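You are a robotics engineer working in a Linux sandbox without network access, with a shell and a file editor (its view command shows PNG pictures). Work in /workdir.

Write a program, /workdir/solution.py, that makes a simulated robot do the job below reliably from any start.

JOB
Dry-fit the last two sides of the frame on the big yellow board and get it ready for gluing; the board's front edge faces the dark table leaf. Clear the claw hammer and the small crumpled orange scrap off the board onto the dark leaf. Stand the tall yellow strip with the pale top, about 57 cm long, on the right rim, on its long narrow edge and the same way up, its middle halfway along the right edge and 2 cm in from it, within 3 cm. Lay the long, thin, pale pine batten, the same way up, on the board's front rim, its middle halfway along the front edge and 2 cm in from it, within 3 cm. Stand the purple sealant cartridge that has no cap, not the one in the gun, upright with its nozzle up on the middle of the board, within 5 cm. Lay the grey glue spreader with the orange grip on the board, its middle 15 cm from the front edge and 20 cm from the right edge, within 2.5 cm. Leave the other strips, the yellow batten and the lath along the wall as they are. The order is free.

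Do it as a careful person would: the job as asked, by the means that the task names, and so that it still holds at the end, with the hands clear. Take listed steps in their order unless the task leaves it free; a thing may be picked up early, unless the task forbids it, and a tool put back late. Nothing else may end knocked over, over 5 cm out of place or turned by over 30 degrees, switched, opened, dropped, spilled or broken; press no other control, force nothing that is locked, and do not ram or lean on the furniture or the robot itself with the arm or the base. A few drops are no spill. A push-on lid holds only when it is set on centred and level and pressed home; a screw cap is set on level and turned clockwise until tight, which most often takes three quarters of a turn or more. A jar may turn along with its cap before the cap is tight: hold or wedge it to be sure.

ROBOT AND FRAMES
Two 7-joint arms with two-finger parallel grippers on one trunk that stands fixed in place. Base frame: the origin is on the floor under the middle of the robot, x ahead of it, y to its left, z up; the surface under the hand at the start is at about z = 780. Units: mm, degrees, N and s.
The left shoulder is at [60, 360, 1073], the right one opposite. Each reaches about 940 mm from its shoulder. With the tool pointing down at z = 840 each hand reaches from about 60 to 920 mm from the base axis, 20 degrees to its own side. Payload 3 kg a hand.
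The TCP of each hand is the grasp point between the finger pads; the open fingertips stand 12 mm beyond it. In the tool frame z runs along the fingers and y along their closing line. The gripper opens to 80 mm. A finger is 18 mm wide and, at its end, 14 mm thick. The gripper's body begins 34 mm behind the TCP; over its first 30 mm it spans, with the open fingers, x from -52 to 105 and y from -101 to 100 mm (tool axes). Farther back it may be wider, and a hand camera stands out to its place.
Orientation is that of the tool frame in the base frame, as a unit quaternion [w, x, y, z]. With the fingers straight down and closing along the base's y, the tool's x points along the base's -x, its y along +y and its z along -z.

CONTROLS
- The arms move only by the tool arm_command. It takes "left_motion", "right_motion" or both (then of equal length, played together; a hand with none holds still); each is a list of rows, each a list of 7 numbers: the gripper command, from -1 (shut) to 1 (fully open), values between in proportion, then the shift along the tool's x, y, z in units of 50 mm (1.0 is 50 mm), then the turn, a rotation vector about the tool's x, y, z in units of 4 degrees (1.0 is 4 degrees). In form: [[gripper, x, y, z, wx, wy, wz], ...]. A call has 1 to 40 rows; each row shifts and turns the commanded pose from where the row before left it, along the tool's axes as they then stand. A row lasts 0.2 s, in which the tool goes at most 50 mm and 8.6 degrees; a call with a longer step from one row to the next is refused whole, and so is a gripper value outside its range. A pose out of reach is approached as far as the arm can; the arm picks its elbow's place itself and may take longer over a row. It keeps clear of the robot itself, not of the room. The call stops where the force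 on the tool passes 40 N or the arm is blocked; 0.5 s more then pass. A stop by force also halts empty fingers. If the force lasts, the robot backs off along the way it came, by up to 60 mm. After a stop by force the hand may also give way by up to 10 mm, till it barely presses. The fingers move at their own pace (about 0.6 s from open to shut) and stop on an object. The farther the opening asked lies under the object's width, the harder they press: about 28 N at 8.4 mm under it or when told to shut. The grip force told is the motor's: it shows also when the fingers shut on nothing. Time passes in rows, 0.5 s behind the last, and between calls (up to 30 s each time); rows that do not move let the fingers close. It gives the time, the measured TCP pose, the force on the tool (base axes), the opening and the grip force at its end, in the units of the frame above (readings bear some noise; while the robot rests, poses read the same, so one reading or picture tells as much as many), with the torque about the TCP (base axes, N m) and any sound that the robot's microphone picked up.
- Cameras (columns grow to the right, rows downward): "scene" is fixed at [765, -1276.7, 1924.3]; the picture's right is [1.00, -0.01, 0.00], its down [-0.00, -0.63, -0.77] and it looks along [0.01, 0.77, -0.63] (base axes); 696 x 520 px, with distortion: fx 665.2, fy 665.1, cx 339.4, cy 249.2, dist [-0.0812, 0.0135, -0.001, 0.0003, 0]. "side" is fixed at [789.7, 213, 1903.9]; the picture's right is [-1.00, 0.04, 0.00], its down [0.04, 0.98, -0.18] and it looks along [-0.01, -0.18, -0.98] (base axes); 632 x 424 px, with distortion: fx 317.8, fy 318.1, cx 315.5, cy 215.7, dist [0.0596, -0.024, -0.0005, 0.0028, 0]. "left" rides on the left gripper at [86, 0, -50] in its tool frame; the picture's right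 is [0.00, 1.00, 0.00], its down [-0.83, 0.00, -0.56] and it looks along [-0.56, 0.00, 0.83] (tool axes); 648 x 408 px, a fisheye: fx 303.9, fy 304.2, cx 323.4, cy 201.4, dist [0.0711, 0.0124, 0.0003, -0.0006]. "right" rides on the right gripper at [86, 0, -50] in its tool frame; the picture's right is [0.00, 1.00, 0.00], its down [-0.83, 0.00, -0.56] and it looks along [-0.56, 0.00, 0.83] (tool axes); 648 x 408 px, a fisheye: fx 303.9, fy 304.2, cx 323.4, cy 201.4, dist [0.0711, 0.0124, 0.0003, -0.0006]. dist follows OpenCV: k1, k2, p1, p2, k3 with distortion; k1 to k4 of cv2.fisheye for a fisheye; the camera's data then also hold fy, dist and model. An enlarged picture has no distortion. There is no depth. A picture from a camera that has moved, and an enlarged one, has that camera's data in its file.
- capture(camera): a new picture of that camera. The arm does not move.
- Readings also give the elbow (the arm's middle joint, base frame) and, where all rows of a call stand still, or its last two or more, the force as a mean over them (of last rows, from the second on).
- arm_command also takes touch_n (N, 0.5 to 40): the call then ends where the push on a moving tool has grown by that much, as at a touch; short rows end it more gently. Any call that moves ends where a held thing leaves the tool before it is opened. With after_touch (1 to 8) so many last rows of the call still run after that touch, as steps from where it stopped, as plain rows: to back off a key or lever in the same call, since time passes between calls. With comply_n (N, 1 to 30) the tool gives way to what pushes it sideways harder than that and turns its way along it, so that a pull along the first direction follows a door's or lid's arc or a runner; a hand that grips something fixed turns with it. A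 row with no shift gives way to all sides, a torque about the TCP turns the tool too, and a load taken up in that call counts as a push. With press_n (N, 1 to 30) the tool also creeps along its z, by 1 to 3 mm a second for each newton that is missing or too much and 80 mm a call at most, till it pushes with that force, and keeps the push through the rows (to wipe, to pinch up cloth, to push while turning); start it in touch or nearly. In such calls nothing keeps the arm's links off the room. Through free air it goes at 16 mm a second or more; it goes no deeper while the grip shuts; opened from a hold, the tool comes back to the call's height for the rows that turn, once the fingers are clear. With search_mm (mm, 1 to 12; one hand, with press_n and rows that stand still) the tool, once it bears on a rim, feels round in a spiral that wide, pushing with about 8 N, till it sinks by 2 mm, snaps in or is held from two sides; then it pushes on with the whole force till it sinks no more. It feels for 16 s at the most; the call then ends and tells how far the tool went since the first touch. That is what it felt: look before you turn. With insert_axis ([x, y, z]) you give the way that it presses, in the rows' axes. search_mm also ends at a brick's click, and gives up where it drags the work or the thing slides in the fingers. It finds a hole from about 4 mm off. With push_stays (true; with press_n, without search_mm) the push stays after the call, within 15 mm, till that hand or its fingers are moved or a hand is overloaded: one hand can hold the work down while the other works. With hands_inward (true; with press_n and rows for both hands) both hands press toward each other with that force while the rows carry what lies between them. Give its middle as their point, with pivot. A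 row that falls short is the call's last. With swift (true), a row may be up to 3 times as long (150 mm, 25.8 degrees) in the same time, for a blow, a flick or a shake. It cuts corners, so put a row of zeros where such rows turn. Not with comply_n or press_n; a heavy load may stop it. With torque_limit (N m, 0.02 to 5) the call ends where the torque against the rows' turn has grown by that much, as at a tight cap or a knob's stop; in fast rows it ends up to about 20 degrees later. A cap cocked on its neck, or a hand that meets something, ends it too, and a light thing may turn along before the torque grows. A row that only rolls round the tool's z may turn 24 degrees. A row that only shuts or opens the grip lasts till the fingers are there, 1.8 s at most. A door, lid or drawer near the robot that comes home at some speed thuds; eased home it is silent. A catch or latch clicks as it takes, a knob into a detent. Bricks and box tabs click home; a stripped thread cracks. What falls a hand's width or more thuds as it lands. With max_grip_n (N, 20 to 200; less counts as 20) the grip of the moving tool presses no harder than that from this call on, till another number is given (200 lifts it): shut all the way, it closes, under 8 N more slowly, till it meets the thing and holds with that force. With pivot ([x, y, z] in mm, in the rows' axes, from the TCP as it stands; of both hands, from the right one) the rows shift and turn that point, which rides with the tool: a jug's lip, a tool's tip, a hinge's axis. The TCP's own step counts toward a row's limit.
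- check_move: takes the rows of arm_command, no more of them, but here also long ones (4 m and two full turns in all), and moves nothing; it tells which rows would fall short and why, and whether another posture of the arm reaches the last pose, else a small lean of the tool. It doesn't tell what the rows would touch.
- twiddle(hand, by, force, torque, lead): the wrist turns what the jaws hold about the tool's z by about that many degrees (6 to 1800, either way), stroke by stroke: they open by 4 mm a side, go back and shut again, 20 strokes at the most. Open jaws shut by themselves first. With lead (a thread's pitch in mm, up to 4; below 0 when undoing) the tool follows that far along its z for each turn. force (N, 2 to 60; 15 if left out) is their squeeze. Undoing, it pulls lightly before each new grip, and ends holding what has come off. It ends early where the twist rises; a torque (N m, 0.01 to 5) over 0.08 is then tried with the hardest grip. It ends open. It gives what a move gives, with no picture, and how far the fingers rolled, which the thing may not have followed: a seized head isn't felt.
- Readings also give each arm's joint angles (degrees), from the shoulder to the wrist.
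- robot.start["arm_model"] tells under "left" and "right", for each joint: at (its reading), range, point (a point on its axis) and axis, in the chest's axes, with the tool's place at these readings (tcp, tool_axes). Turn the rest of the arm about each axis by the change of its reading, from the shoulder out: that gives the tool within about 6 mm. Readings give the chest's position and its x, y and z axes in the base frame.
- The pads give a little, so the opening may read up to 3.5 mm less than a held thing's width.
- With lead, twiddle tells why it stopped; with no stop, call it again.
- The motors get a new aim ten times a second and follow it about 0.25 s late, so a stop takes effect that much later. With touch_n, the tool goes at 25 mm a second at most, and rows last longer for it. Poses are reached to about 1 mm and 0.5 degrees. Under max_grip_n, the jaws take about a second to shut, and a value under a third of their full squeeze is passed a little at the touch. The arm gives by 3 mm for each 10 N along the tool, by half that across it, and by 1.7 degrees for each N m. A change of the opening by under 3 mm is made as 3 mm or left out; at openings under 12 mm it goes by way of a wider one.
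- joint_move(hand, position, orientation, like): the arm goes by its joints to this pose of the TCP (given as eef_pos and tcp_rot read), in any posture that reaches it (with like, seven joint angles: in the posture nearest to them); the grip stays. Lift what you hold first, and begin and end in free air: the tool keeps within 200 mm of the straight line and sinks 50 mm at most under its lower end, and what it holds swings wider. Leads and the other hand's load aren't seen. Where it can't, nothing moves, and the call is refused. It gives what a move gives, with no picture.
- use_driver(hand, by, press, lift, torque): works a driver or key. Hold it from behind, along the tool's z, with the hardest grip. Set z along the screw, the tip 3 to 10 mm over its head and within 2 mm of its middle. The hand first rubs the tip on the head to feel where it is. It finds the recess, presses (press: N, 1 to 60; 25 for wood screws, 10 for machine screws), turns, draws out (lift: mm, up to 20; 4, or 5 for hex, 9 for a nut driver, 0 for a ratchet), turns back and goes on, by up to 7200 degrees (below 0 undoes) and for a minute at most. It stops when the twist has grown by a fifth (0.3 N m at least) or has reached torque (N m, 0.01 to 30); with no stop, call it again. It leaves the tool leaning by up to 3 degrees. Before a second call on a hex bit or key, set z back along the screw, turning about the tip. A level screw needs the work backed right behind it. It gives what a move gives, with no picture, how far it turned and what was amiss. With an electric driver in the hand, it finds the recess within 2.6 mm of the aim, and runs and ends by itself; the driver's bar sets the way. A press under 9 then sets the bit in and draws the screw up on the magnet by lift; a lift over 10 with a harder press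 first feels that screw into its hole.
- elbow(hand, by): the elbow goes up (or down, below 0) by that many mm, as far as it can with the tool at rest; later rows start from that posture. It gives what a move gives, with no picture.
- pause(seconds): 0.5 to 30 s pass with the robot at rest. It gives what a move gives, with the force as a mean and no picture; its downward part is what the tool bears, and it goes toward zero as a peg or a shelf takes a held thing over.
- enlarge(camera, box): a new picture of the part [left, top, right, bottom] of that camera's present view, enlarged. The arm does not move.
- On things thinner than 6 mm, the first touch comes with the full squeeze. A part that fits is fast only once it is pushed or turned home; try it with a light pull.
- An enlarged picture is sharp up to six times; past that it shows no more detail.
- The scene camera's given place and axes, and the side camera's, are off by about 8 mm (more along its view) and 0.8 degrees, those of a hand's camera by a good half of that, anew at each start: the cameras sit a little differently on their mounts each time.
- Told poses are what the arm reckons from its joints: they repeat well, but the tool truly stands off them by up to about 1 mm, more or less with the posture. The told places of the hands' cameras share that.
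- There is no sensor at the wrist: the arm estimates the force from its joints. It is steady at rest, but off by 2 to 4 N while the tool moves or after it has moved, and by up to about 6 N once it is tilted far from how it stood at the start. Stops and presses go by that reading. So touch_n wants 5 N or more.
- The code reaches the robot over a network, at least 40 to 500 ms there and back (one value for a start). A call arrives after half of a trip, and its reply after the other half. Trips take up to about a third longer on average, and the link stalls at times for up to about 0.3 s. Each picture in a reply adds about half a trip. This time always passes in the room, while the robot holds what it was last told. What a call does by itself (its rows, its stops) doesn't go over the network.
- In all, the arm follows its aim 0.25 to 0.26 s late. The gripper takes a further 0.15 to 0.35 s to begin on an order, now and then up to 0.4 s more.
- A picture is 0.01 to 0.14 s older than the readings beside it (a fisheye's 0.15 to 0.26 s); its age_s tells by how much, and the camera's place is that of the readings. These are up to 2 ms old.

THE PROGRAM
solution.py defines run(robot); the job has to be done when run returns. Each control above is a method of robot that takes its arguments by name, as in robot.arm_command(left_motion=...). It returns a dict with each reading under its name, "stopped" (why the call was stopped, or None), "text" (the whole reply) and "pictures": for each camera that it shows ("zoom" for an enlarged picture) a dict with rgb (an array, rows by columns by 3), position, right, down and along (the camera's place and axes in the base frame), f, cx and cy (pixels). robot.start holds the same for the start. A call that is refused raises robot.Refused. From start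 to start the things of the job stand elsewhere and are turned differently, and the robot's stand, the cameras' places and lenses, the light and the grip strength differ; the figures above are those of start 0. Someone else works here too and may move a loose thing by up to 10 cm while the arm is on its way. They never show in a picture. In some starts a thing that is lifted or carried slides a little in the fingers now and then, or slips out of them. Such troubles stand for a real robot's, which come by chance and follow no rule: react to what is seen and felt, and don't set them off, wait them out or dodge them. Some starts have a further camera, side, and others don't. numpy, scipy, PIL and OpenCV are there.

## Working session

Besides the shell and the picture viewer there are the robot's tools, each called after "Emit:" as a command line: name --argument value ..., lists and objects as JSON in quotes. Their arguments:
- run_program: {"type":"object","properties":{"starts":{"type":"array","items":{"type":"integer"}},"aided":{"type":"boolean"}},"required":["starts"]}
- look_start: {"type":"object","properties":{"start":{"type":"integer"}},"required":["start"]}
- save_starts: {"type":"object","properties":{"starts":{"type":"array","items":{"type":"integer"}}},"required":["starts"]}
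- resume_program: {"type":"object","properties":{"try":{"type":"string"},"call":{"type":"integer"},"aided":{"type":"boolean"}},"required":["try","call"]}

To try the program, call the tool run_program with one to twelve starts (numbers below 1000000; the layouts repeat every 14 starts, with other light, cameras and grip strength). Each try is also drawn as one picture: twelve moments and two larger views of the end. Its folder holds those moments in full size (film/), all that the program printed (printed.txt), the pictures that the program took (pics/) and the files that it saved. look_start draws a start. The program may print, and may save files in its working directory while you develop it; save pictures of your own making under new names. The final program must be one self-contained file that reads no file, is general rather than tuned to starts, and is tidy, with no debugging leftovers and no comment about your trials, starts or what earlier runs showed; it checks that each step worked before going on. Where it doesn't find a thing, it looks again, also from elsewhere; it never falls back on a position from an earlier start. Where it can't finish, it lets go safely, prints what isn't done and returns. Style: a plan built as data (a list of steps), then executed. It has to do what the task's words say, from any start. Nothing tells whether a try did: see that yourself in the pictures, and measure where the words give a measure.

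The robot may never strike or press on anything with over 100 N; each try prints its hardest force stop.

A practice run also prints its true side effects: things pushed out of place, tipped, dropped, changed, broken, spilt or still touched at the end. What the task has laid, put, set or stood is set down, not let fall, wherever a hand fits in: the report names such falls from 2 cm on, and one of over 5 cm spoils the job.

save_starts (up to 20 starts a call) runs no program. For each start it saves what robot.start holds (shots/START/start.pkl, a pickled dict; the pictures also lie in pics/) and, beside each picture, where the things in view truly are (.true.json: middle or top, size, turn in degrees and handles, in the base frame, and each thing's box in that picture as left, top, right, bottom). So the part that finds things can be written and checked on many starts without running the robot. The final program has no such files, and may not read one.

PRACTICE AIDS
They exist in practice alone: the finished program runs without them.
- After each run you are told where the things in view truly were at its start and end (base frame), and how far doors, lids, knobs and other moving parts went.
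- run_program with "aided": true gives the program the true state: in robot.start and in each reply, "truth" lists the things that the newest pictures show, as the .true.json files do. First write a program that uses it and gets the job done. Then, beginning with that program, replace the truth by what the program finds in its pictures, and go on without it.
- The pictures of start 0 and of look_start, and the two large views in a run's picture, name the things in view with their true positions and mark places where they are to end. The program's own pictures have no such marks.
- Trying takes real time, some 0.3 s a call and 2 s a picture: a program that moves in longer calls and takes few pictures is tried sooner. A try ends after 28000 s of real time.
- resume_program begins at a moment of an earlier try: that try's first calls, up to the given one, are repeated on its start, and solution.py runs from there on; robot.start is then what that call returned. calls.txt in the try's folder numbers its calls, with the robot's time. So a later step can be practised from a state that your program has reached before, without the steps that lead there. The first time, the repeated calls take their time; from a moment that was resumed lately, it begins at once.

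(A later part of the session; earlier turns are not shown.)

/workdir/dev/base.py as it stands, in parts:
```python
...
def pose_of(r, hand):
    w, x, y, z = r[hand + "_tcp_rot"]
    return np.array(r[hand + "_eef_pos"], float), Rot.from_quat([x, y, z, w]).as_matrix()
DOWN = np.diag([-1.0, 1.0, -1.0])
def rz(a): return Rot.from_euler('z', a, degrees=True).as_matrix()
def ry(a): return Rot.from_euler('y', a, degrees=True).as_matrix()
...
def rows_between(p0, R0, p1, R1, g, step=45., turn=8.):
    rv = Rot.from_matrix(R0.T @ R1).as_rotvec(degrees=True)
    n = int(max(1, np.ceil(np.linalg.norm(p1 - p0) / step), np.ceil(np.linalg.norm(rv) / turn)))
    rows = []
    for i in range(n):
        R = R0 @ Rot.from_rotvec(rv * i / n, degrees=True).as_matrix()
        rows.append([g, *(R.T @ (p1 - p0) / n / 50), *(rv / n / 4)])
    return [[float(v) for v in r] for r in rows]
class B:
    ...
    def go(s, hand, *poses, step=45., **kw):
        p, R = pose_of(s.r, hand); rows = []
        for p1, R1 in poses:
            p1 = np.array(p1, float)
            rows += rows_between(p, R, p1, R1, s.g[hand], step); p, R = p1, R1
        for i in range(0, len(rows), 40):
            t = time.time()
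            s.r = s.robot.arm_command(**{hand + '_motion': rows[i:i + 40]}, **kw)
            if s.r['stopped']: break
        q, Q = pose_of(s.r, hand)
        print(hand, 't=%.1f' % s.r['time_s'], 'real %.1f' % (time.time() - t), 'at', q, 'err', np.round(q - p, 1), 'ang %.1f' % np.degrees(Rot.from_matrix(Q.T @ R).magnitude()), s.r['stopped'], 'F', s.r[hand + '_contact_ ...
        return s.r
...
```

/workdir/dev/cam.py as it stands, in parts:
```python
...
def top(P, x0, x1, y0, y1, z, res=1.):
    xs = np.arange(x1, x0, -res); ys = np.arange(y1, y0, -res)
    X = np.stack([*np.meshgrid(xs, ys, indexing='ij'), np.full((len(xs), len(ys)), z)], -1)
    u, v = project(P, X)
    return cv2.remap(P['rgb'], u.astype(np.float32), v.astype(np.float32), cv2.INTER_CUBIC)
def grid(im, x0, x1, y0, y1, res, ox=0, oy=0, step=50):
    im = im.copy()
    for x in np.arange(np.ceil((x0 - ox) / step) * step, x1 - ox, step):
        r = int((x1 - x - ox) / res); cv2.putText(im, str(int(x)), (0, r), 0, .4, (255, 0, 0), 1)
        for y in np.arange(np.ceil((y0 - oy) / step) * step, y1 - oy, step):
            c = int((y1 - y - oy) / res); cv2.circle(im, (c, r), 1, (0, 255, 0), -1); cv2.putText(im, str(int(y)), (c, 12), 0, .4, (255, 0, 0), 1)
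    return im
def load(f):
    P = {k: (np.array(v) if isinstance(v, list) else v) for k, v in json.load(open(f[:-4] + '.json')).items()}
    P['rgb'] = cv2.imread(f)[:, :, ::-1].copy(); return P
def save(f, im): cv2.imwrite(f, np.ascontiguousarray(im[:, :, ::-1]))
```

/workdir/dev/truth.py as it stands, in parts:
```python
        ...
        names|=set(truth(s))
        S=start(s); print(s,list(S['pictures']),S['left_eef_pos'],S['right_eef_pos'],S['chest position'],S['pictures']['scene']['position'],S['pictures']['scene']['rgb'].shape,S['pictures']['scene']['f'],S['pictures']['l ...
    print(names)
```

Emit:
run_program --starts '[0]' --aided true

```text
start 0: the program ran to its end; ended at 20 s after 10 calls; force stops 0; side effects: none; picture: runs/006_start0/film.png
truly, at the start (base frame, mm): claw hammer middle [733.0, 67.0, 798.0], turned -129.0 degrees; dark table leaf top [379.0, 200.0, 780.0], turned -90.0 degrees; creased film scrap middle [895.0, 160.0, 789.0], its own corners [[875.0, 173.0, 784.0], [888.0, 137.0, 784.0], [915.0, 147.0, 784.0], [902.0, 183.0, 784.0]], 82% lying open; yellow frame strip middle [849.0, 208.0, 810.0], turned 176.0 degrees; right rim strip on the yellow board top [822.0, -218.0, 784.0], turned -90.0 degrees; thin pine batten middle [859.0, -53.0, 797.0], turned -157.0 degrees; front rim on the yellow board top [583.0, 161.0, 784.0], turned -90.0 degrees; sealant cartridge middle [805.0, -273.0, 803.0], turned -94.0 degrees; yellow board top [822.0, 161.0, 784.0], turned -90.0 degrees; plastic glue spreader middle [463.0, -221.0, 787.0], turned -95.0 degrees; red nozzle cap middle [566.0, -424.0, 808.0], turned -180.0 degrees; washer middle [825.0, -385.0, 827.0], turned -90.0 degrees; washer middle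 [849.0, -355.0, 827.0], turned -90.0 degrees; nut middle [835.0, -430.0, 830.0], turned -70.0 degrees; yellow board middle [822.0, 161.0, 782.0], turned -90.0 degrees; short chipboard strip middle [653.0, 573.0, 808.0], turned 180.0 degrees
truly, at the end (base frame, mm): claw hammer middle [733.0, 67.0, 798.0], turned -129.0 degrees; dark table leaf top [379.0, 200.0, 780.0], turned -90.0 degrees; creased film scrap middle [895.0, 160.0, 789.0], its own corners [[875.0, 173.0, 784.0], [888.0, 137.0, 784.0], [915.0, 147.0, 784.0], [902.0, 183.0, 784.0]], 82% lying open; yellow frame strip middle [849.0, 208.0, 810.0], turned 176.0 degrees; right rim strip on the yellow board top [822.0, -218.0, 784.0], turned -90.0 degrees; thin pine batten middle [859.0, -53.0, 797.0], turned -157.0 degrees; front rim on the yellow board top [583.0, 161.0, 784.0], turned -90.0 degrees; sealant cartridge middle [805.0, -273.0, 803.0], turned -94.0 degrees; yellow board top [822.0, 161.0, 784.0], turned -90.0 degrees; plastic glue spreader middle [463.0, -221.0, 787.0], turned -95.0 degrees; red nozzle cap middle [566.0, -424.0, 808.0], turned -180.0 degrees; short chipboard strip middle [653.0, 573.0, 808.0], turned 180.0 degrees; washer middle [825.0, -385.0, 827.0], turned -90.0 degrees; loaded sealant cartridge middle [567.0, -575.0, 808.0], turned -180.0 degrees; washer middle [849.0, -355.0, 827.0], turned -90.0 degrees; nut middle [835.0, -430.0, 830.0], turned -70.0 degrees
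truly, parts that move: desk stand drawer slides from 0 (shut) to 100 (open) mm: 0 at the start, 0 to 0 on the way, 0 at the end; left clip handle turns from 0 (shut) to 142 (open) degrees: 0 at the start, 0 to 0 on the way, 0 at the end; right clip handle turns from 0 (shut) to 142 (open) degrees: 0 at the start, 0 to 0 on the way, 0 at the end; binder clip jaw turns from 0 (shut) to 40 (open) degrees: -0 at the start, -0 to -0 on the way, -0 at the end
, 147.0, 784.0], [902.0, 183.0, 784.0], [875.0, 173.0, 784.0], [888.0, 137.0, 784.0]], 'top_z': 794.0, 'own_corners': [[875.0, 173.0, 784.0], [888.0, 137.0, 784.0], [915.0, 147.0, 784.0], [902.0, 183.0, 784.0]], 'lies_open': 0.82}, {'name': 'yellow frame strip', 'centre': [849.0, 208.0, 810.0], 'size': [570.0, 13.0, 40.0], 'yaw': 176.0, 'tilt': 1, 'foot_top_z': [784.0, 836.0]}, {'name': 'right rim strip on the yellow board', 'top': [822.0, -218.0, 784.0], 'size': [40.0, 520.0], 'yaw': -90.0}, {'name': 'thin pine batten', 'centre': [859.0, -53.0, 797.0], 'size': [610.0, 15.0, 14.0], 'yaw': -157.0, 'tilt': 1, 'foot_top_z': [784.0, 810.0]}, {'name': 'front rim on the yellow board', 'top': [583.0, 161.0, 784.0], 'size': [800.0, 40.0], 'yaw': -90.0}, {'name': 'sealant cartridge', 'centre': [805.0, -273.0, 803.0], 'size': [47.0, 47.0, 315.0], 'yaw': -94.0, 'tilt': 90, 'foot_top_z': [774.0, 831.0]}, {'name': 'yellow board', 'top': [822.0, 161.0, 784.0], 'size': [760.0, 490.0], 'yaw': -90.0}, {'name': 'plastic glue spreader', 'centre': [463.0, -221.0, 787.0], 'size': [69.0, 70.0, 14.0], 'yaw': -95.0, 'tilt': 0, 'foot_top_z': [780.0, 794.0]}, {'name': 'red nozzle cap', 'centre': [566.0, -424.0, 808.0], 'size': [17.0, 17.0, 31.0], 'yaw': -180.0, 'tilt': 90, 'foot_top_z': [798.0, 818.0]}, {'name': 'short chipboard strip', 'centre':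 [653.0, 573.0, 808.0], 'size': [178.0, 19.0, 56.0], 'yaw': 180.0, 'tilt': 0, 'foot_top_z': [780.0, 836.0]}, {'name': 'loaded sealant cartridge', 'centre': [567.0, -575.0, 808.0], 'size': [47.0, 47.0, 315.0], 'yaw': -180.0, 'tilt': 90, 'foot_top_z': [780.0, 836.0]}, {'name': 'washer', 'centre': [825.0, -385.0, 827.0], 'size': [24.0, 24.0, 3.0], 'yaw': -90.0, 'tilt': 0, 'foot_top_z': [826.0, 829.0]}, {'name': 'washer', 'centre': [849.0, -355.0, 827.0], 'size': [24.0, 24.0, 3.0], 'yaw': -90.0, 'tilt': 0, 'foot_top_z': [826.0, 829.0]}, {'name': 'nut', 'centre': [835.0, -430.0, 830.0], 'size': [19.0, 16.0, 8.0], 'yaw': -70.0, 'tilt': 0, 'foot_top_z': [826.0, 834.0]}]
right t=19.9 real 1.3 at [ 462.8 -230.9  931.1] err [-0.2 -0.9  1.1] ang 0.4 None F [1.8, 0.7, 0.6] w 79.9 q [6.4, -7.8, 11.6, 151.0, 3.2, 36.7, -74.6] []
['claw hammer', 'dark table leaf', 'creased film scrap', 'yellow frame strip', 'right rim strip on the yellow board', 'thin pine batten', 'front rim on the yellow board', 'sealant cartridge', 'yellow board', 'plastic glue spreader', 'red nozzle cap', 'short chipboard strip', 'washer', 'loaded sealant cartridge', 'washer', 'nut']
```

```bash
cd /workdir; ls runs/006_start0/pics/*.png; python3 - <<'E'
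import sys; sys.path.insert(0,'dev')
from cam import *
import glob
fs=sorted(glob.glob('runs/006_start0/pics/0*_right.png'))[1:]
Ps=[load(f) for f in fs]
a=grid(top(Ps[0],620,1170,-480,-130,803,.7),620,1170,-480,-130,.7,822,161)
b=grid(top(Ps[1],620,1170,-480,-130,784,.7),620,1170,-480,-130,.7,822,161)
c=np.zeros((a.shape[0],648,3),np.uint8); c[:408]=Ps[3]['rgb']; c[408:]=cv2.resize(Ps[2]['rgb'],(648,a.shape[0]-408))
save('view/a.png',np.hstack([a,b,c]))
E
```

```text
runs/006_start0/pics/000_left.png
runs/006_start0/pics/000_right.png
runs/006_start0/pics/000_scene.png
runs/006_start0/pics/000_side.png
runs/006_start0/pics/004_right.png
runs/006_start0/pics/006_right.png
runs/006_start0/pics/008_right.png
runs/006_start0/pics/011_right.png
```

View /workdir/view/a.png

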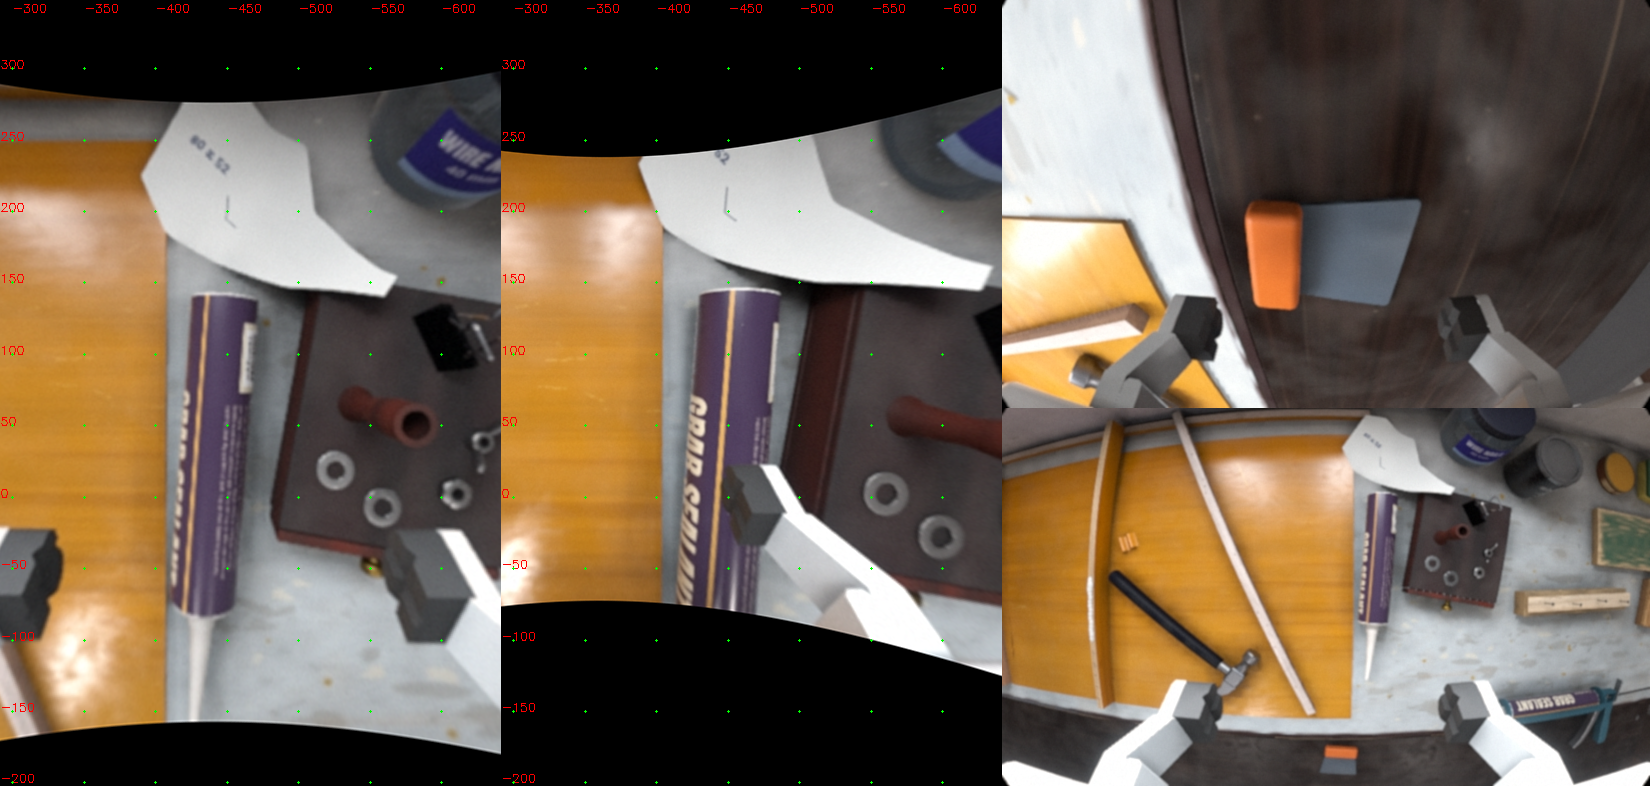

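```bash
cd /workdir; cat > dev/e4.py <<'E'
def orient(yaw, tilt): return rz(yaw) @ ry(-tilt) @ DOWN
def path_rows(poses, g=1):
    rows = []
    for (p0, y0, t0), (p1, y1, t1) in zip(poses, poses[1:]):
        n = int(max(1, np.ceil(abs(y1 - y0) / 30), np.ceil(abs(t1 - t0) / 30)))
        for i in range(n):
            a, c = i / n, (i + 1) / n
            f = lambda s: (np.array(p0) * (1 - s) + np.array(p1) * s, orient(y0 + (y1 - y0) * s, t0 + (t1 - t0) * s))
            rows += rows_between(*f(a), *f(c), g, 4000, 200)
    return rows
def run(robot):
    b = B(robot)
    b.go('right', ([400, -600, 1100], DOWN))
    for flip in (0, 1):
        y0, t0 = (-90, -15) if not flip else (-270, 15)
        if flip: b.go('left', ([380, 0, 900], orient(-180, 0)))
        b.go('left', ([380, 0, 900], orient(y0, t0)))
        for tx, ty in ((773, 260), (773, 160), (873, 160), (873, 260)):
            out = ''
            for h in (-90, -75, -60, -45, -30, -15, 0, 15):
                yaw, tilt = (h, 75) if not flip else (h - 180, -75)
                d = np.array([np.cos(np.radians(h)), np.sin(np.radians(h)), 0])
                T = np.array([tx, ty, 784 + 140.])
                P = [([380, 0, 900], y0, t0), ([520, 60, 1000], y0, t0), (T + [0, 0, 60], yaw, tilt), (T, yaw, tilt), (T - 110 * d + [0, 0, 30], yaw, tilt)]
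                c = robot.check_move(left_motion=path_rows(P))
                out += ' | %d %s' % (h, 'ok' if 'every' in c['text'] else c['text'].split('(', 1)[1][:45])
            print(flip, tx, ty, out)
    b.go('left', ([380, 0, 900], orient(-180, 0)), ([380, 0, 900], orient(-90, -15)))
    for h in (-60, -30):
        b.go('left', ([520, 60, 1000], orient(-90, -15)), ([650, 160, 1000], orient((h - 90) / 2, 30)), ([773, 260, 1000], orient(h, 75)))
        b.go('left', ([650, 160, 1000], orient((h - 90) / 2, 30)), ([520, 60, 1000], orient(-90, -15)))
E
cat dev/base.py dev/e4.py > solution.py
```

```text
(no output)
```

Emit:
run_program --starts '[0]'

```text
start 0: the program ran to its end; ended at 44 s after 73 calls; force stops 0; side effects: none; picture: runs/007_start0/film.png
truly, at the start (base frame, mm): claw hammer middle [733.0, 67.0, 798.0], turned -129.0 degrees; dark table leaf top [379.0, 200.0, 780.0], turned -90.0 degrees; creased film scrap middle [895.0, 160.0, 789.0], its own corners [[875.0, 173.0, 784.0], [888.0, 137.0, 784.0], [915.0, 147.0, 784.0], [902.0, 183.0, 784.0]], 82% lying open; yellow frame strip middle [849.0, 208.0, 810.0], turned 176.0 degrees; right rim strip on the yellow board top [822.0, -218.0, 784.0], turned -90.0 degrees; thin pine batten middle [859.0, -53.0, 797.0], turned -157.0 degrees; front rim on the yellow board top [583.0, 161.0, 784.0], turned -90.0 degrees; sealant cartridge middle [805.0, -273.0, 803.0], turned -94.0 degrees; yellow board top [822.0, 161.0, 784.0], turned -90.0 degrees; plastic glue spreader middle [463.0, -221.0, 787.0], turned -95.0 degrees; red nozzle cap middle [566.0, -424.0, 808.0], turned -180.0 degrees; washer middle [825.0, -385.0, 827.0], turned -90.0 degrees; washer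 middle [849.0, -355.0, 827.0], turned -90.0 degrees; nut middle [835.0, -430.0, 830.0], turned -70.0 degrees; yellow board middle [822.0, 161.0, 782.0], turned -90.0 degrees; short chipboard strip middle [653.0, 573.0, 808.0], turned 180.0 degrees
truly, at the end (base frame, mm): claw hammer middle [733.0, 67.0, 798.0], turned -129.0 degrees; dark table leaf top [379.0, 200.0, 780.0], turned -90.0 degrees; creased film scrap middle [895.0, 160.0, 789.0], its own corners [[875.0, 173.0, 784.0], [888.0, 137.0, 784.0], [915.0, 147.0, 784.0], [902.0, 183.0, 784.0]], 82% lying open; yellow frame strip middle [849.0, 208.0, 810.0], turned 176.0 degrees; right rim strip on the yellow board top [822.0, -218.0, 784.0], turned -90.0 degrees; thin pine batten middle [859.0, -53.0, 797.0], turned -157.0 degrees; front rim on the yellow board top [583.0, 161.0, 784.0], turned -90.0 degrees; sealant cartridge middle [805.0, -273.0, 803.0], turned -94.0 degrees; yellow board top [822.0, 161.0, 784.0], turned -90.0 degrees; plastic glue spreader middle [463.0, -221.0, 787.0], turned -95.0 degrees; loaded sealant cartridge middle [567.0, -575.0, 808.0], turned -180.0 degrees; caulking gun middle [517.0, -668.0, 802.0], turned 90.0 degrees; gun trigger middle [501.0, -750.0, 800.0], turned to -0.0 degrees (shut 0.0, open 26.0); red nozzle cap middle [566.0, -424.0, 808.0], turned -180.0 degrees; yellow board middle [822.0, 161.0, 782.0], turned -90.0 degrees; gun push rod middle [567.0, -800.0, 809.0], slid to 0.0 (shut -40.0, open 150.0)
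truly, parts that move: gun trigger turns from 0 (shut) to 26 (open) degrees: -0 at the start, -0 to -0 on the way, -0 at the end; gun push rod slides from -40 (shut) to 150 (open) mm: 0 at the start, 0 to 0 on the way, 0 at the end; gun release tab turns from 0 (shut) to 18 (open) degrees: -0 at the start, -0 to -0 on the way, -0 at the end
 -30 ok | -15 row 5: joint 2, 5 at its end (1 is at the sho | 0 ok | 15 ok
0 873 160  | -90 row 4: the arm is stretched; short by 7.0 mm  | -75 ok | -60 ok | -45 ok | -30 ok | -15 row 5: joint 5 at its end (1 is at the should | 0 ok | 15 ok
0 873 260  | -90 row 4: the arm is stretched; short by 13.0 mm | -75 ok | -60 ok | -45 ok | -30 ok | -15 ok | 0 ok | 15 ok
left t=14.8 real 1.8 at [3.805e+02 6.000e-01 9.010e+02] err [0.5 0.6 1. ] ang 0.2 None F [-0.8, -1.0, 0.1] w 79.9 q [14.2, 6.2, 33.6, 140.9, -6.2, 34.0, -127.3] []
left t=17.9 real 1.6 at [3.799e+02 4.000e-01 8.989e+02] err [-0.1  0.4 -1.1] ang 0.4 None F [-0.2, 0.3, 0.5] w 79.9 q [11.0, 13.4, 40.3, 131.1, -22.4, 53.4, -202.8] []
1 773 260  | -90 row 3: joint 2, 7 at its end (1 is at the sho | -75 row 3: joint 2, 7 at its end (1 is at the sho | -60 row 4: joint 2, 7 at its end (1 is at the sho | -45 ok | -30 ok | -15 row 5: joint 2, 5 at its end (1 is at the sho | 0 ok | 15 ok
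1 773 160  | -90 row 3: joint 2, 7 at its end (1 is at the sho | -75 row 3: joint 2, 7 at its end (1 is at the sho | -60 row 4: joint 2, 7 at its end (1 is at the sho | -45 ok | -30 ok | -15 row 5: joint 5 at its end (1 is at the should | 0 ok | 15 ok
1 873 160  | -90 row 3: joint 2, 7 at its end (1 is at the sho | -75 row 3: joint 2, 7 at its end (1 is at the sho | -60 row 4: joint 2, 7 at its end (1 is at the sho | -45 ok | -30 ok | -15 row 5: joint 2, 5 at its end (1 is at the sho | 0 ok | 15 ok
1 873 260  | -90 row 3: joint 2, 7 at its end (1 is at the sho | -75 row 3: joint 2, 7 at its end (1 is at the sho | -60 row 3: joint 2, 7 at its end (1 is at the sho | -45 row 4: joint 2, 7 at its end (1 is at the sho | -30 ok | -15 ok | 0 ok | 15 ok
left t=29.0 real 2.7 at [ 3.795e+02 -1.000e-01  9.006e+02] err [-0.5 -0.1  0.6] ang 0.4 None F [0.1, -0.7, 1.3] w 79.9 q [25.7, 10.8, 25.4, 131.7, -17.8, 51.7, -25.9] []
left t=33.8 real 2.7 at [ 774.2  258.2 1000.7] err [ 1.2 -1.8  0.7] ang 0.2 None F [-1.8, 0.7, -0.6] w 79.9 q [-23.6, 31.7, 25.2, 103.2, 88.4, 50.8, -131.3] []
left t=36.9 real 1.8 at [ 520.    60.3 1000.8] err [0.  0.3 0.8] ang 0.6 None F [0.2, 0.2, -0.3] w 79.9 q [17.9, 9.8, 19.7, 116.0, -17.1, 64.8, -43.4] []
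left t=40.7 real 2.6 at [773.4 258.3 996.8] err [ 0.4 -1.7 -3.2] ang 0.2 None F [-1.2, 0.5, 0.0] w 79.9 q [-16.9, 26.1, 24.7, 108.5, 135.0, 29.5, -156.4] []
left t=44.1 real 2.0 at [ 520.    61.3 1001.4] err [0.  1.3 1.4] ang 0.3 None F [-1.2, 0.9, 0.6] w 79.9 q [16.1, 10.0, 21.4, 115.7, -16.9, 65.4, -43.9] []
```

```bash
cd /workdir; grep "^0 773" runs/007_start0/printed.txt
```

```text
0 773 260  | -90 ok | -75 ok | -60 ok | -45 ok | -30 ok | -15 row 5: joint 5 at its end (1 is at the should | 0 row 5: joint 2, 5 at its end (1 is at the sho | 15 ok
0 773 160  | -90 ok | -75 ok | -60 ok | -45 ok | -30 ok | -15 row 5: joint 2, 5 at its end (1 is at the sho | 0 ok | 15 ok
```

View /workdir/runs/007_start0/film.png

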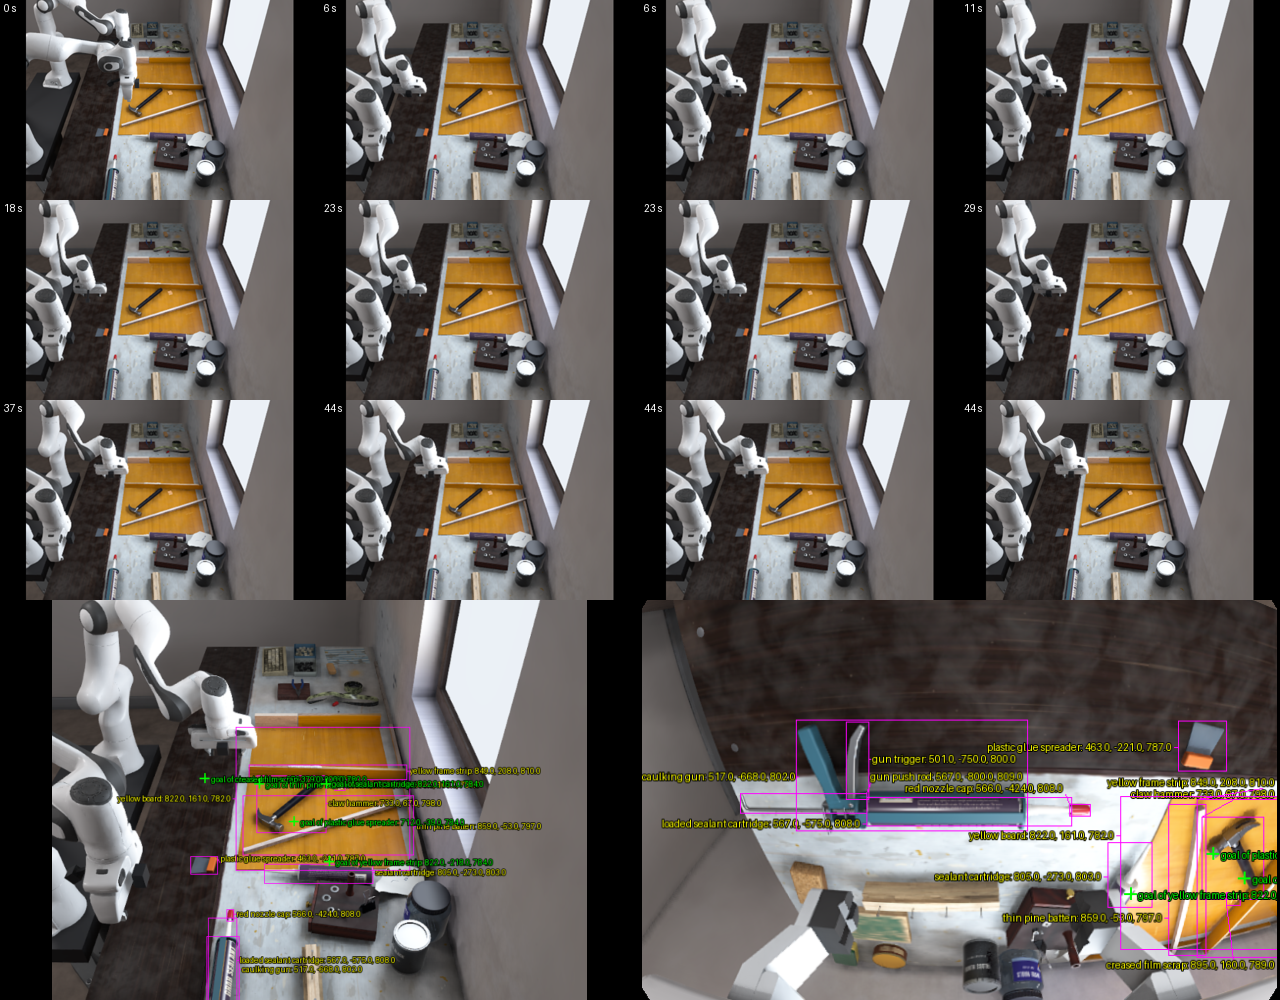

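```bash
cd /workdir; cat > dev/p1_head.py <<'E'
"""Dry-fit the last two sides of the frame on the yellow board and get it ready for gluing.

PLAN lists the steps. Each step is a closed loop: look for the thing, stop if it is at its goal,
else choose a hand, a grip and a route, carry it there and look again. A thing that no one hand
can take all the way is set down on the dark leaf for the other hand. Units: mm, degrees, N.
"""
import itertools
from dataclasses import dataclass
from typing import NamedTuple

import cv2
import numpy as np
from scipy.optimize import least_squares
from scipy.spatial.transform import Rotation

TABLE_Z = 780.0
BOARD_Z = TABLE_Z + 4.0
BOARD_DEPTH, BOARD_WIDTH = 523.0, 801.0
FRONT, RIGHT = -BOARD_DEPTH / 2, -BOARD_WIDTH / 2     # edges in the board's frame
LEAF_WIDTH = 257.0
HANDS = ("left", "right")
SIDE = {"left": 1, "right": -1}


# ---------------------------------------------------------------- geometry

def heading(angle):
    return np.array([np.cos(np.radians(angle)), np.sin(np.radians(angle))])


def bearing(vector):
    return float(np.degrees(np.arctan2(vector[1], vector[0])))


def wrap(angle, period=360.0):
    return (angle + period / 2) % period - period / 2


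def unit(vector):
    return vector / max(np.linalg.norm(vector), 1e-9)


class Place(NamedTuple):
    """A frame on the table: its origin and the direction of its first axis."""
    x: float
    y: float
    yaw: float

    @property
    def xy(self):
        return np.array([self.x, self.y])

    @property
    def axes(self):
        return np.array([heading(self.yaw), heading(self.yaw + 90)])

    def to_base(self, points):
        return self.xy + np.asarray(points, float) @ self.axes

    def to_own(self, points):
        return (np.asarray(points, float) - self.xy) @ self.axes.T

    def at(self, u, v, turn=0.0):
        return Place(*self.to_base([u, v]), self.yaw + turn)


class Pose(NamedTuple):
    """A hand's TCP. With tilt 0 the fingers point down and the camera is on the side opposite to
    yaw; tilt leans the fingers toward yaw. Yaw is not wrapped: it tells how the wrist is wound."""
    x: float
    y: float
    z: float
    yaw: float
    tilt: float

    @property
    def xyz(self):
        return np.array(self[:3])

    @property
    def rotation(self):
        (cy, sy), (ct, st) = heading(self.yaw), heading(self.tilt)
        return np.array([[-cy * ct, -sy, cy * st], [-sy * ct, cy, sy * st], [-st, 0.0, -ct]])

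    def shifted(self, dx=0.0, dy=0.0, dz=0.0):
        return self._replace(x=self.x + dx, y=self.y + dy, z=self.z + dz)


def subdivide(poses, step, turn):
    """The poses after the first one, with more between them: at most step and turn apart."""
    fine = []
    for a, b in zip(poses, poses[1:]):
        change = np.subtract(b, a)
        count = int(np.ceil(max(np.linalg.norm(change[:3]) / step, np.hypot(*change[3:]) / turn, 1)))
        fine += [Pose(*(a + change * (i + 1) / count)) for i in range(count)]
    return fine


def gap(movers, obstacles):
    """Least room between columns (x, y, radius, bottom) and columns (x, y, radius, top)."""
    if not len(obstacles):
        return np.inf
    a, b = movers[:, None], obstacles[None]
    beside = np.hypot(a[..., 0] - b[..., 0], a[..., 1] - b[..., 1]) - a[..., 2] - b[..., 2]
    return float(np.maximum(beside, a[..., 3] - b[..., 3]).min())


def bar(start, end, radius):
    """Discs (u, v, radius) that fill a bar."""
    count = int(np.hypot(*np.subtract(end, start)) / max(radius, 12)) + 2
    return [(*point, radius) for point in np.linspace(start, end, count)]


# ---------------------------------------------------------------- the things

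@dataclass(frozen=True, eq=False)
class Thing:
    """A thing as it lies, in its own frame; the fingers close across its first axis."""
    name: str
    discs: list              # its footprint
    height: float
    grip_at: tuple           # the best point to hold it
    grip_shifts: tuple       # other points along its axis, each with how much worse it is
    grip_z: float            # the TCP's height over its underside
    tilts: tuple
    opening: float
    held: tuple              # the openings that mean it is held
    period: float = 360.0    # the turn after which it is the same again

    def columns(self, place, z):
        discs = np.array(self.discs)
        return np.column_stack([place.to_base(discs[:, :2]), discs[:, 2], np.full(len(discs), z)])


HAMMER = Thing("hammer", bar((-142, 0), (130, 0), 14) + bar((138, -50), (138, 50), 18), 33,
               (70, 0), ((0, 0), (-15, 2), (15, 2), (-35, 6)), 15, (0, -15, 15, -30), 64, (14, 36))
SCRAP = Thing("scrap", [(0, 0, 23)], 10,
              (0, 0), ((0, 0), (-5, 2), (5, 2), (-9, 5), (9, 5), (-13, 9), (13, 9)), 0,
              (0, -15, -25, -35, -40, -45), 60, (-5, 45), 180)
STRIP = Thing("strip", bar((-278, 0), (278, 0), 7), 48,
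              (0, 0), tuple((s, abs(s) / 10) for s in range(-80, 81, 10)), 28,
              (0, -10, -20), 50, (8, 18), 180)
BATTEN = Thing("batten", bar((-297, 0), (297, 0), 8), 22,
               (0, 0), tuple((s, abs(s) / 20) for s in range(-200, 201, 20)), 14,
               (0, -12, -24), 50, (9, 20), 180)
CARTRIDGE = Thing("cartridge", bar((-87, 0), (87, 0), 24) + bar((115, 0), (200, 0), 8), 47,
                  (30, 0), ((0, 0), (15, 2), (30, 5), (45, 9)), 27, (-15,), 60, (40, 51))
SPREADER = Thing("spreader", bar((-20, 24), (20, 24), 12) + bar((-12, -10), (12, -10), 25), 14,
                 (0, 24), ((0, 0),), 16, (0, -15, 15, -30), 50, (12, 28))
CARTRIDGE_BASE, CARTRIDGE_RADIUS, CARTRIDGE_LENGTH = -110.0, 23.5, 315.0


@dataclass(frozen=True)
class Step:
    """A goal: anywhere on the leaf, or a point in the board's frame with a turn or upright."""
    text: str
    thing: Thing
    point: tuple = None
    turn: float = None
    within: float = 0.0
    upright: bool = False


PLAN = [
    Step("hammer onto the leaf", HAMMER),
    Step("strip off the middle of the board", STRIP),
    Step("batten onto the front rim", BATTEN, (FRONT + 22, 0), 90, 15),
    Step("spreader onto the board", SPREADER, (FRONT + 150, RIGHT + 200), None, 12),
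    Step("scrap onto the leaf", SCRAP),
    Step("cartridge away from the right rim", CARTRIDGE),
    Step("strip onto the right rim", STRIP, (0, RIGHT + 26), 0, 14),
    Step("cartridge upright on the middle of the board", CARTRIDGE, (0, 0), None, 35, True),
]
E
cat > dev/p2_arms.py <<'E'


# ---------------------------------------------------------------- the arms

UPPER_ARM, FOREARM, FOREARM_BEND = 326.6, 392.8, 12.1
WRIST_BEHIND, WRIST_ASIDE = 207.0, 88.0
CAMERA_IN_TOOL = np.array([86.0, 0.0, -50.0])
TRAVEL_Z = TABLE_Z + 150
HAND_BALLS = np.array([(0, y, -55, 21) for y in range(-80, 81, 20)]
                      + [(-36, 0, -60, 19), (95, 0, -68, 21), (0, 0, -140, 46)], float)


class Trouble(Exception):
    """A move did not go as planned; the step looks again and starts over."""


class Arms:
    """Moves the hands along lists of poses and tells which poses they can take."""

    def __init__(self, robot):
        self.robot = robot
        self.reading = robot.start
        self.opening = dict.fromkeys(HANDS, 80.0)
        self.shoulder, self.roll_range, self.aim = {}, {}, {}
        for hand in HANDS:
            model = robot.start["arm_model"][hand]
            self.shoulder[hand] = np.add(robot.start["chest position"], model["point"][0])
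            self.roll_range[hand] = model["range"][6]
            roll = SIDE[hand] * self.reading[hand + "_joint angles"][6]
            self.aim[hand] = Pose(0, 0, 0, roll, 0)

    def width(self, hand):
        return self.reading[hand + "_width"]

    def _frame(self, hand):
        w, x, y, z = self.reading[hand + "_tcp_rot"]
        return np.array(self.reading[hand + "_eef_pos"]), Rotation.from_quat([x, y, z, w]).as_matrix()

    def pose(self, hand):
        position, rotation = self._frame(hand)
        last = self.aim[hand].yaw
        yaw = last + wrap(bearing(rotation[:, 1]) - 90 - last)
        return Pose(*position, yaw, bearing((-rotation[2, 2], -rotation[2, 0])))

    def outward(self, hand, xy):
        return bearing(np.asarray(xy) - self.shoulder[hand][:2])

    def posture(self, hand, pose):
        """The wrist's place, how far it is from full stretch, and its bend and roll, elbow up."""
        rotation = pose.rotation
        axis = rotation[:, 2]
        behind = pose.xyz - WRIST_BEHIND * axis - self.shoulder[hand]
        forearm = out = unit(np.array([behind[0], behind[1], 0.0]))
        for _ in range(5):
            aside = unit(forearm - (forearm @ axis) * axis)
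            wrist = behind - WRIST_ASIDE * (aside if aside @ out > -0.3 else -aside)
            span = np.linalg.norm(wrist)
            cosine = (span ** 2 + FOREARM ** 2 - UPPER_ARM ** 2) / (2 * span * FOREARM)
            dip = np.degrees(np.arccos(np.clip(cosine, -1, 1)) - np.arcsin(wrist[2] / span)) + FOREARM_BEND
            level, drop = heading(dip)
            forearm = np.array([*(level * unit(wrist[:2])), -drop])
        bend = np.degrees(np.arccos(np.clip(forearm @ axis, -1, 1))) * (1 if aside @ out > -0.3 else -1)
        wound = pose.yaw - bearing(out)
        roll = wound + wrap(-bearing((-aside @ rotation[:, 0], aside @ rotation[:, 1])) - wound)
        return wrist + self.shoulder[hand], UPPER_ARM + FOREARM - span, bend, SIDE[hand] * roll

    def can_take(self, hand, pose, slack=8.0):
        _, spare, bend, roll = self.posture(hand, pose)
        low, high = self.roll_range[hand]
        return slack <= spare < 460 and 12 < bend < 150 and low + 12 < roll < high - 12

    def windings(self, hand, pose, slack=8.0):
        """The ways to wind the wrist for a pose."""
        poses = [pose._replace(yaw=wrap(pose.yaw) + turns) for turns in (-360, 0, 360)]
        return [p for p in poses if abs(p.yaw) < 330 and self.can_take(hand, p, slack)]

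    def columns(self, hand, pose, opening):
        """The fingers, hand and wrist as columns (x, y, radius, bottom)."""
        fingers = [(0, s * (opening / 2 + 7), 4, 9) for s in (-1, 1)]
        balls = np.vstack([fingers, HAND_BALLS])
        centres = np.vstack([pose.xyz + balls[:, :3] @ pose.rotation.T, self.posture(hand, pose)[0]])
        radii = np.append(balls[:, 3], 62)
        return np.column_stack([centres[:, :2], radii, centres[:, 2] - radii])

    def _rows(self, hand, poses, step, turn):
        position, rotation = self._frame(hand)
        grip = self.opening[hand] / 40 - 1
        rows = []
        for pose in subdivide([self.pose(hand), *poses], step, turn):
            shift = rotation.T @ (pose.xyz - position)
            twist = Rotation.from_matrix(rotation.T @ pose.rotation).as_rotvec(degrees=True)
            rows.append([float(value) for value in (grip, *shift / 50, *twist / 4)])
            position, rotation = pose.xyz, pose.rotation
        return rows

    def confirms(self, hand, poses):
        """Whether the robot itself finds the whole way in reach."""
        try:
            reply = self.robot.check_move(**{hand + "_motion": self._rows(hand, poses, 900, 35)})
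        except self.robot.Refused:
            return False
        return "fall short" not in reply["text"]

    def _command(self, hand, rows, **options):
        try:
            self.reading = self.robot.arm_command(**{hand + "_motion": rows}, **options)
        except self.robot.Refused as refusal:
            raise Trouble(f"a move was refused: {refusal}") from None
        TRACE(self, hand)
        return self.reading["stopped"]

    def move(self, hand, *poses, step=45.0, turn=7.5, **options):
        """Goes through the poses; returns why it stopped early, or None."""
        poses = subdivide([self.pose(hand), *poses], step * 0.9, turn * 0.9)
        for first in range(0, len(poses), 30):
            part = poses[first:first + 30]
            rows = self._rows(hand, part, step * 1.1, turn * 1.1)
            stopped = self._command(hand, rows[:40], **options)
            self.aim[hand] = min(part, key=lambda pose: self._miss(hand, pose))
            if stopped:
                return stopped
        return None

    def _miss(self, hand, pose):
        position, rotation = self._frame(hand)
        angle = np.degrees(Rotation.from_matrix(rotation.T @ pose.rotation).magnitude())
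        return np.linalg.norm(position - pose.xyz) + 2 * angle

    def go(self, hand, *poses, **options):
        """A move that has to arrive."""
        stopped = self.move(hand, *poses, **options)
        if stopped or self._miss(hand, poses[-1]) > 15:
            raise Trouble(f"the {hand} hand did not arrive ({stopped or 'out of reach'})")

    def grip(self, hand, opening, **options):
        self.opening[hand] = float(np.clip(opening, 0, 80))
        self._command(hand, [[self.opening[hand] / 40 - 1, 0, 0, 0, 0, 0, 0]] * 3, **options)

    def way_to(self, hand, goal):
        """Poses that take an empty hand up, over and down to the goal."""
        start = self.pose(hand)
        high = [pose._replace(z=max(pose.z, TRAVEL_Z)) for pose in (start, goal)]
        over = subdivide(high, 120, 40)
        return [self._eased(hand, pose) for pose in [high[0], *over[:-1]]] + [high[1], goal]

    def _eased(self, hand, pose):
        """A pose near this one that the arm can take."""
        out = heading(self.outward(hand, pose[:2]))
        for lean, shift in itertools.product((1.0, 0.6, 0.3, 0.0), (0, -20, 20, -50, 50, -100, 100)):
            eased = pose.shifted(*(shift * out))._replace(tilt=lean * pose.tilt)
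            if self.can_take(hand, eased, 2.0):
                return eased
        return pose

    def travel(self, hand, goal):
        """Parks the other hand and takes this one to the goal."""
        self.park(HANDS[1 - HANDS.index(hand)])
        self.go(hand, *self.way_to(hand, goal))

    def park(self, hand):
        now = self.pose(hand)
        spot = self.shoulder[hand][:2] + (330, 290 * SIDE[hand])
        if np.linalg.norm(now.xyz[:2] - spot) > 30:
            out = self.outward(hand, spot)
            wound = np.clip(SIDE[hand] * (now.yaw - out), -180, 90)
            self.go(hand, *self.way_to(hand, Pose(*spot, TABLE_Z + 280, out + SIDE[hand] * wound, 0)))
E
python3 - <<'E'
import sys; sys.path.insert(0,'/workdir/dev')
exec(open('/workdir/dev/p1_head.py').read()+open('/workdir/dev/p2_arms.py').read())
from truth import start
class R: start=start(0)
A=Arms(R)
print(A.pose('left'),A.pose('right'))
for h,p,q in [('left',Pose(576.6,281.1,1059.5,0,0),[124.5,59,8.5]),('right',Pose(649.6,-244.9,1104.8,0,0),[103,68.7,11.5]),('left',Pose(830,160,920,-180,-30),[88.7,19.3,-153]),('left',Pose(380,0,900,-180,0),[141,34,-127]),('left',Pose(380,0,900,-270,15),[131,53,-203]),('left',Pose(380,0,900,-90,-15),[131.7,51.7,-26]),('left',Pose(773,260,1000,-60,75),[103,50.8,-131]),('left',Pose(773,260,1000,-30,75),[108,29.5,-156]),('right',Pose(560,-90,1080,90,50),[126,56.5,-110]),('left',Pose(932,160,797,-193,-35),0),('left',Pose(942,160,797,-193,-45),0),('left',Pose(923,160,797,-193,-30),0)]:
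    print(h,p,[np.round(v,1) for v in A.posture(h,p)],q)
E
```

```text
Pose(x=np.float64(576.6), y=np.float64(281.1), z=np.float64(1059.5), yaw=0.0, tilt=-0.0) Pose(x=np.float64(649.6), y=np.float64(-244.9), z=np.float64(1104.8), yaw=0.0, tilt=-0.0)
left Pose(x=576.6, y=281.1, z=1059.5, yaw=0, tilt=0) [array([ 489.6,  294.4, 1266.5]), np.float64(243.5), np.float64(59.1), np.float64(8.7)] [124.5, 59, 8.5]
right Pose(x=649.6, y=-244.9, z=1104.8, yaw=0, tilt=0) [array([ 563.2, -261.8, 1311.8]), np.float64(153.7), np.float64(68.7), np.float64(11.0)] [103, 68.7, 11.5]
left Pose(x=830, y=160, z=920, yaw=-180, tilt=-30) [array([ 661.2,  205.3, 1061.6]), np.float64(98.4), np.float64(21.4), np.float64(-149.0)] [88.7, 19.3, -153]
left Pose(x=380, y=0, z=900, yaw=-180, tilt=0) [array([ 321.5,   65.8, 1107. ]), np.float64(324.2), np.float64(33.9), np.float64(-131.6)] [141, 34, -127]
left Pose(x=380, y=0, z=900, yaw=-270, tilt=15) [array([ 335.6,   19.8, 1119.6]), np.float64(279.0), np.float64(50.7), np.float64(-210.3)] [131, 53, -203]
left Pose(x=380, y=0, z=900, yaw=-90, tilt=-15) [array([ 335.6,   19.8, 1119.6]), np.float64(279.0), np.float64(50.7), np.float64(-30.3)] [131.7, 51.7, -26]
left Pose(x=773, y=260, z=1000, yaw=-60, tilt=75) [array([ 622.8,  387. , 1109.1]), np.float64(154.7), np.float64(60.0), np.float64(-130.8)] [103, 50.8, -131]
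left Pose(x=773, y=260, z=1000, yaw=-30, tilt=75) [array([ 593.3,  310. , 1125.7]), np.float64(181.0), np.float64(35.4), np.float64(-148.1)] [108, 29.5, -156]
right Pose(x=560, y=-90, z=1080, yaw=90, tilt=50) [array([ 477.3, -229.2, 1236.1]), np.float64(252.6), np.float64(56.1), np.float64(-110.0)] [126, 56.5, -110]
left Pose(x=932, y=160, z=797, yaw=-193, tilt=-35) [array([746. , 202.7, 916.1]), np.float64(-1.8), np.float64(30.3), np.float64(-180.2)] 0
left Pose(x=942, y=160, z=797, yaw=-193, tilt=-45) [array([738.5, 206. , 881.1]), np.float64(-2.4), np.float64(17.5), np.float64(-180.6)] 0
left Pose(x=923, y=160, z=797, yaw=-193, tilt=-30) [array([747.9, 200.5, 932.3]), np.float64(-0.7), np.float64(36.6), np.float64(-179.9)] 0
```

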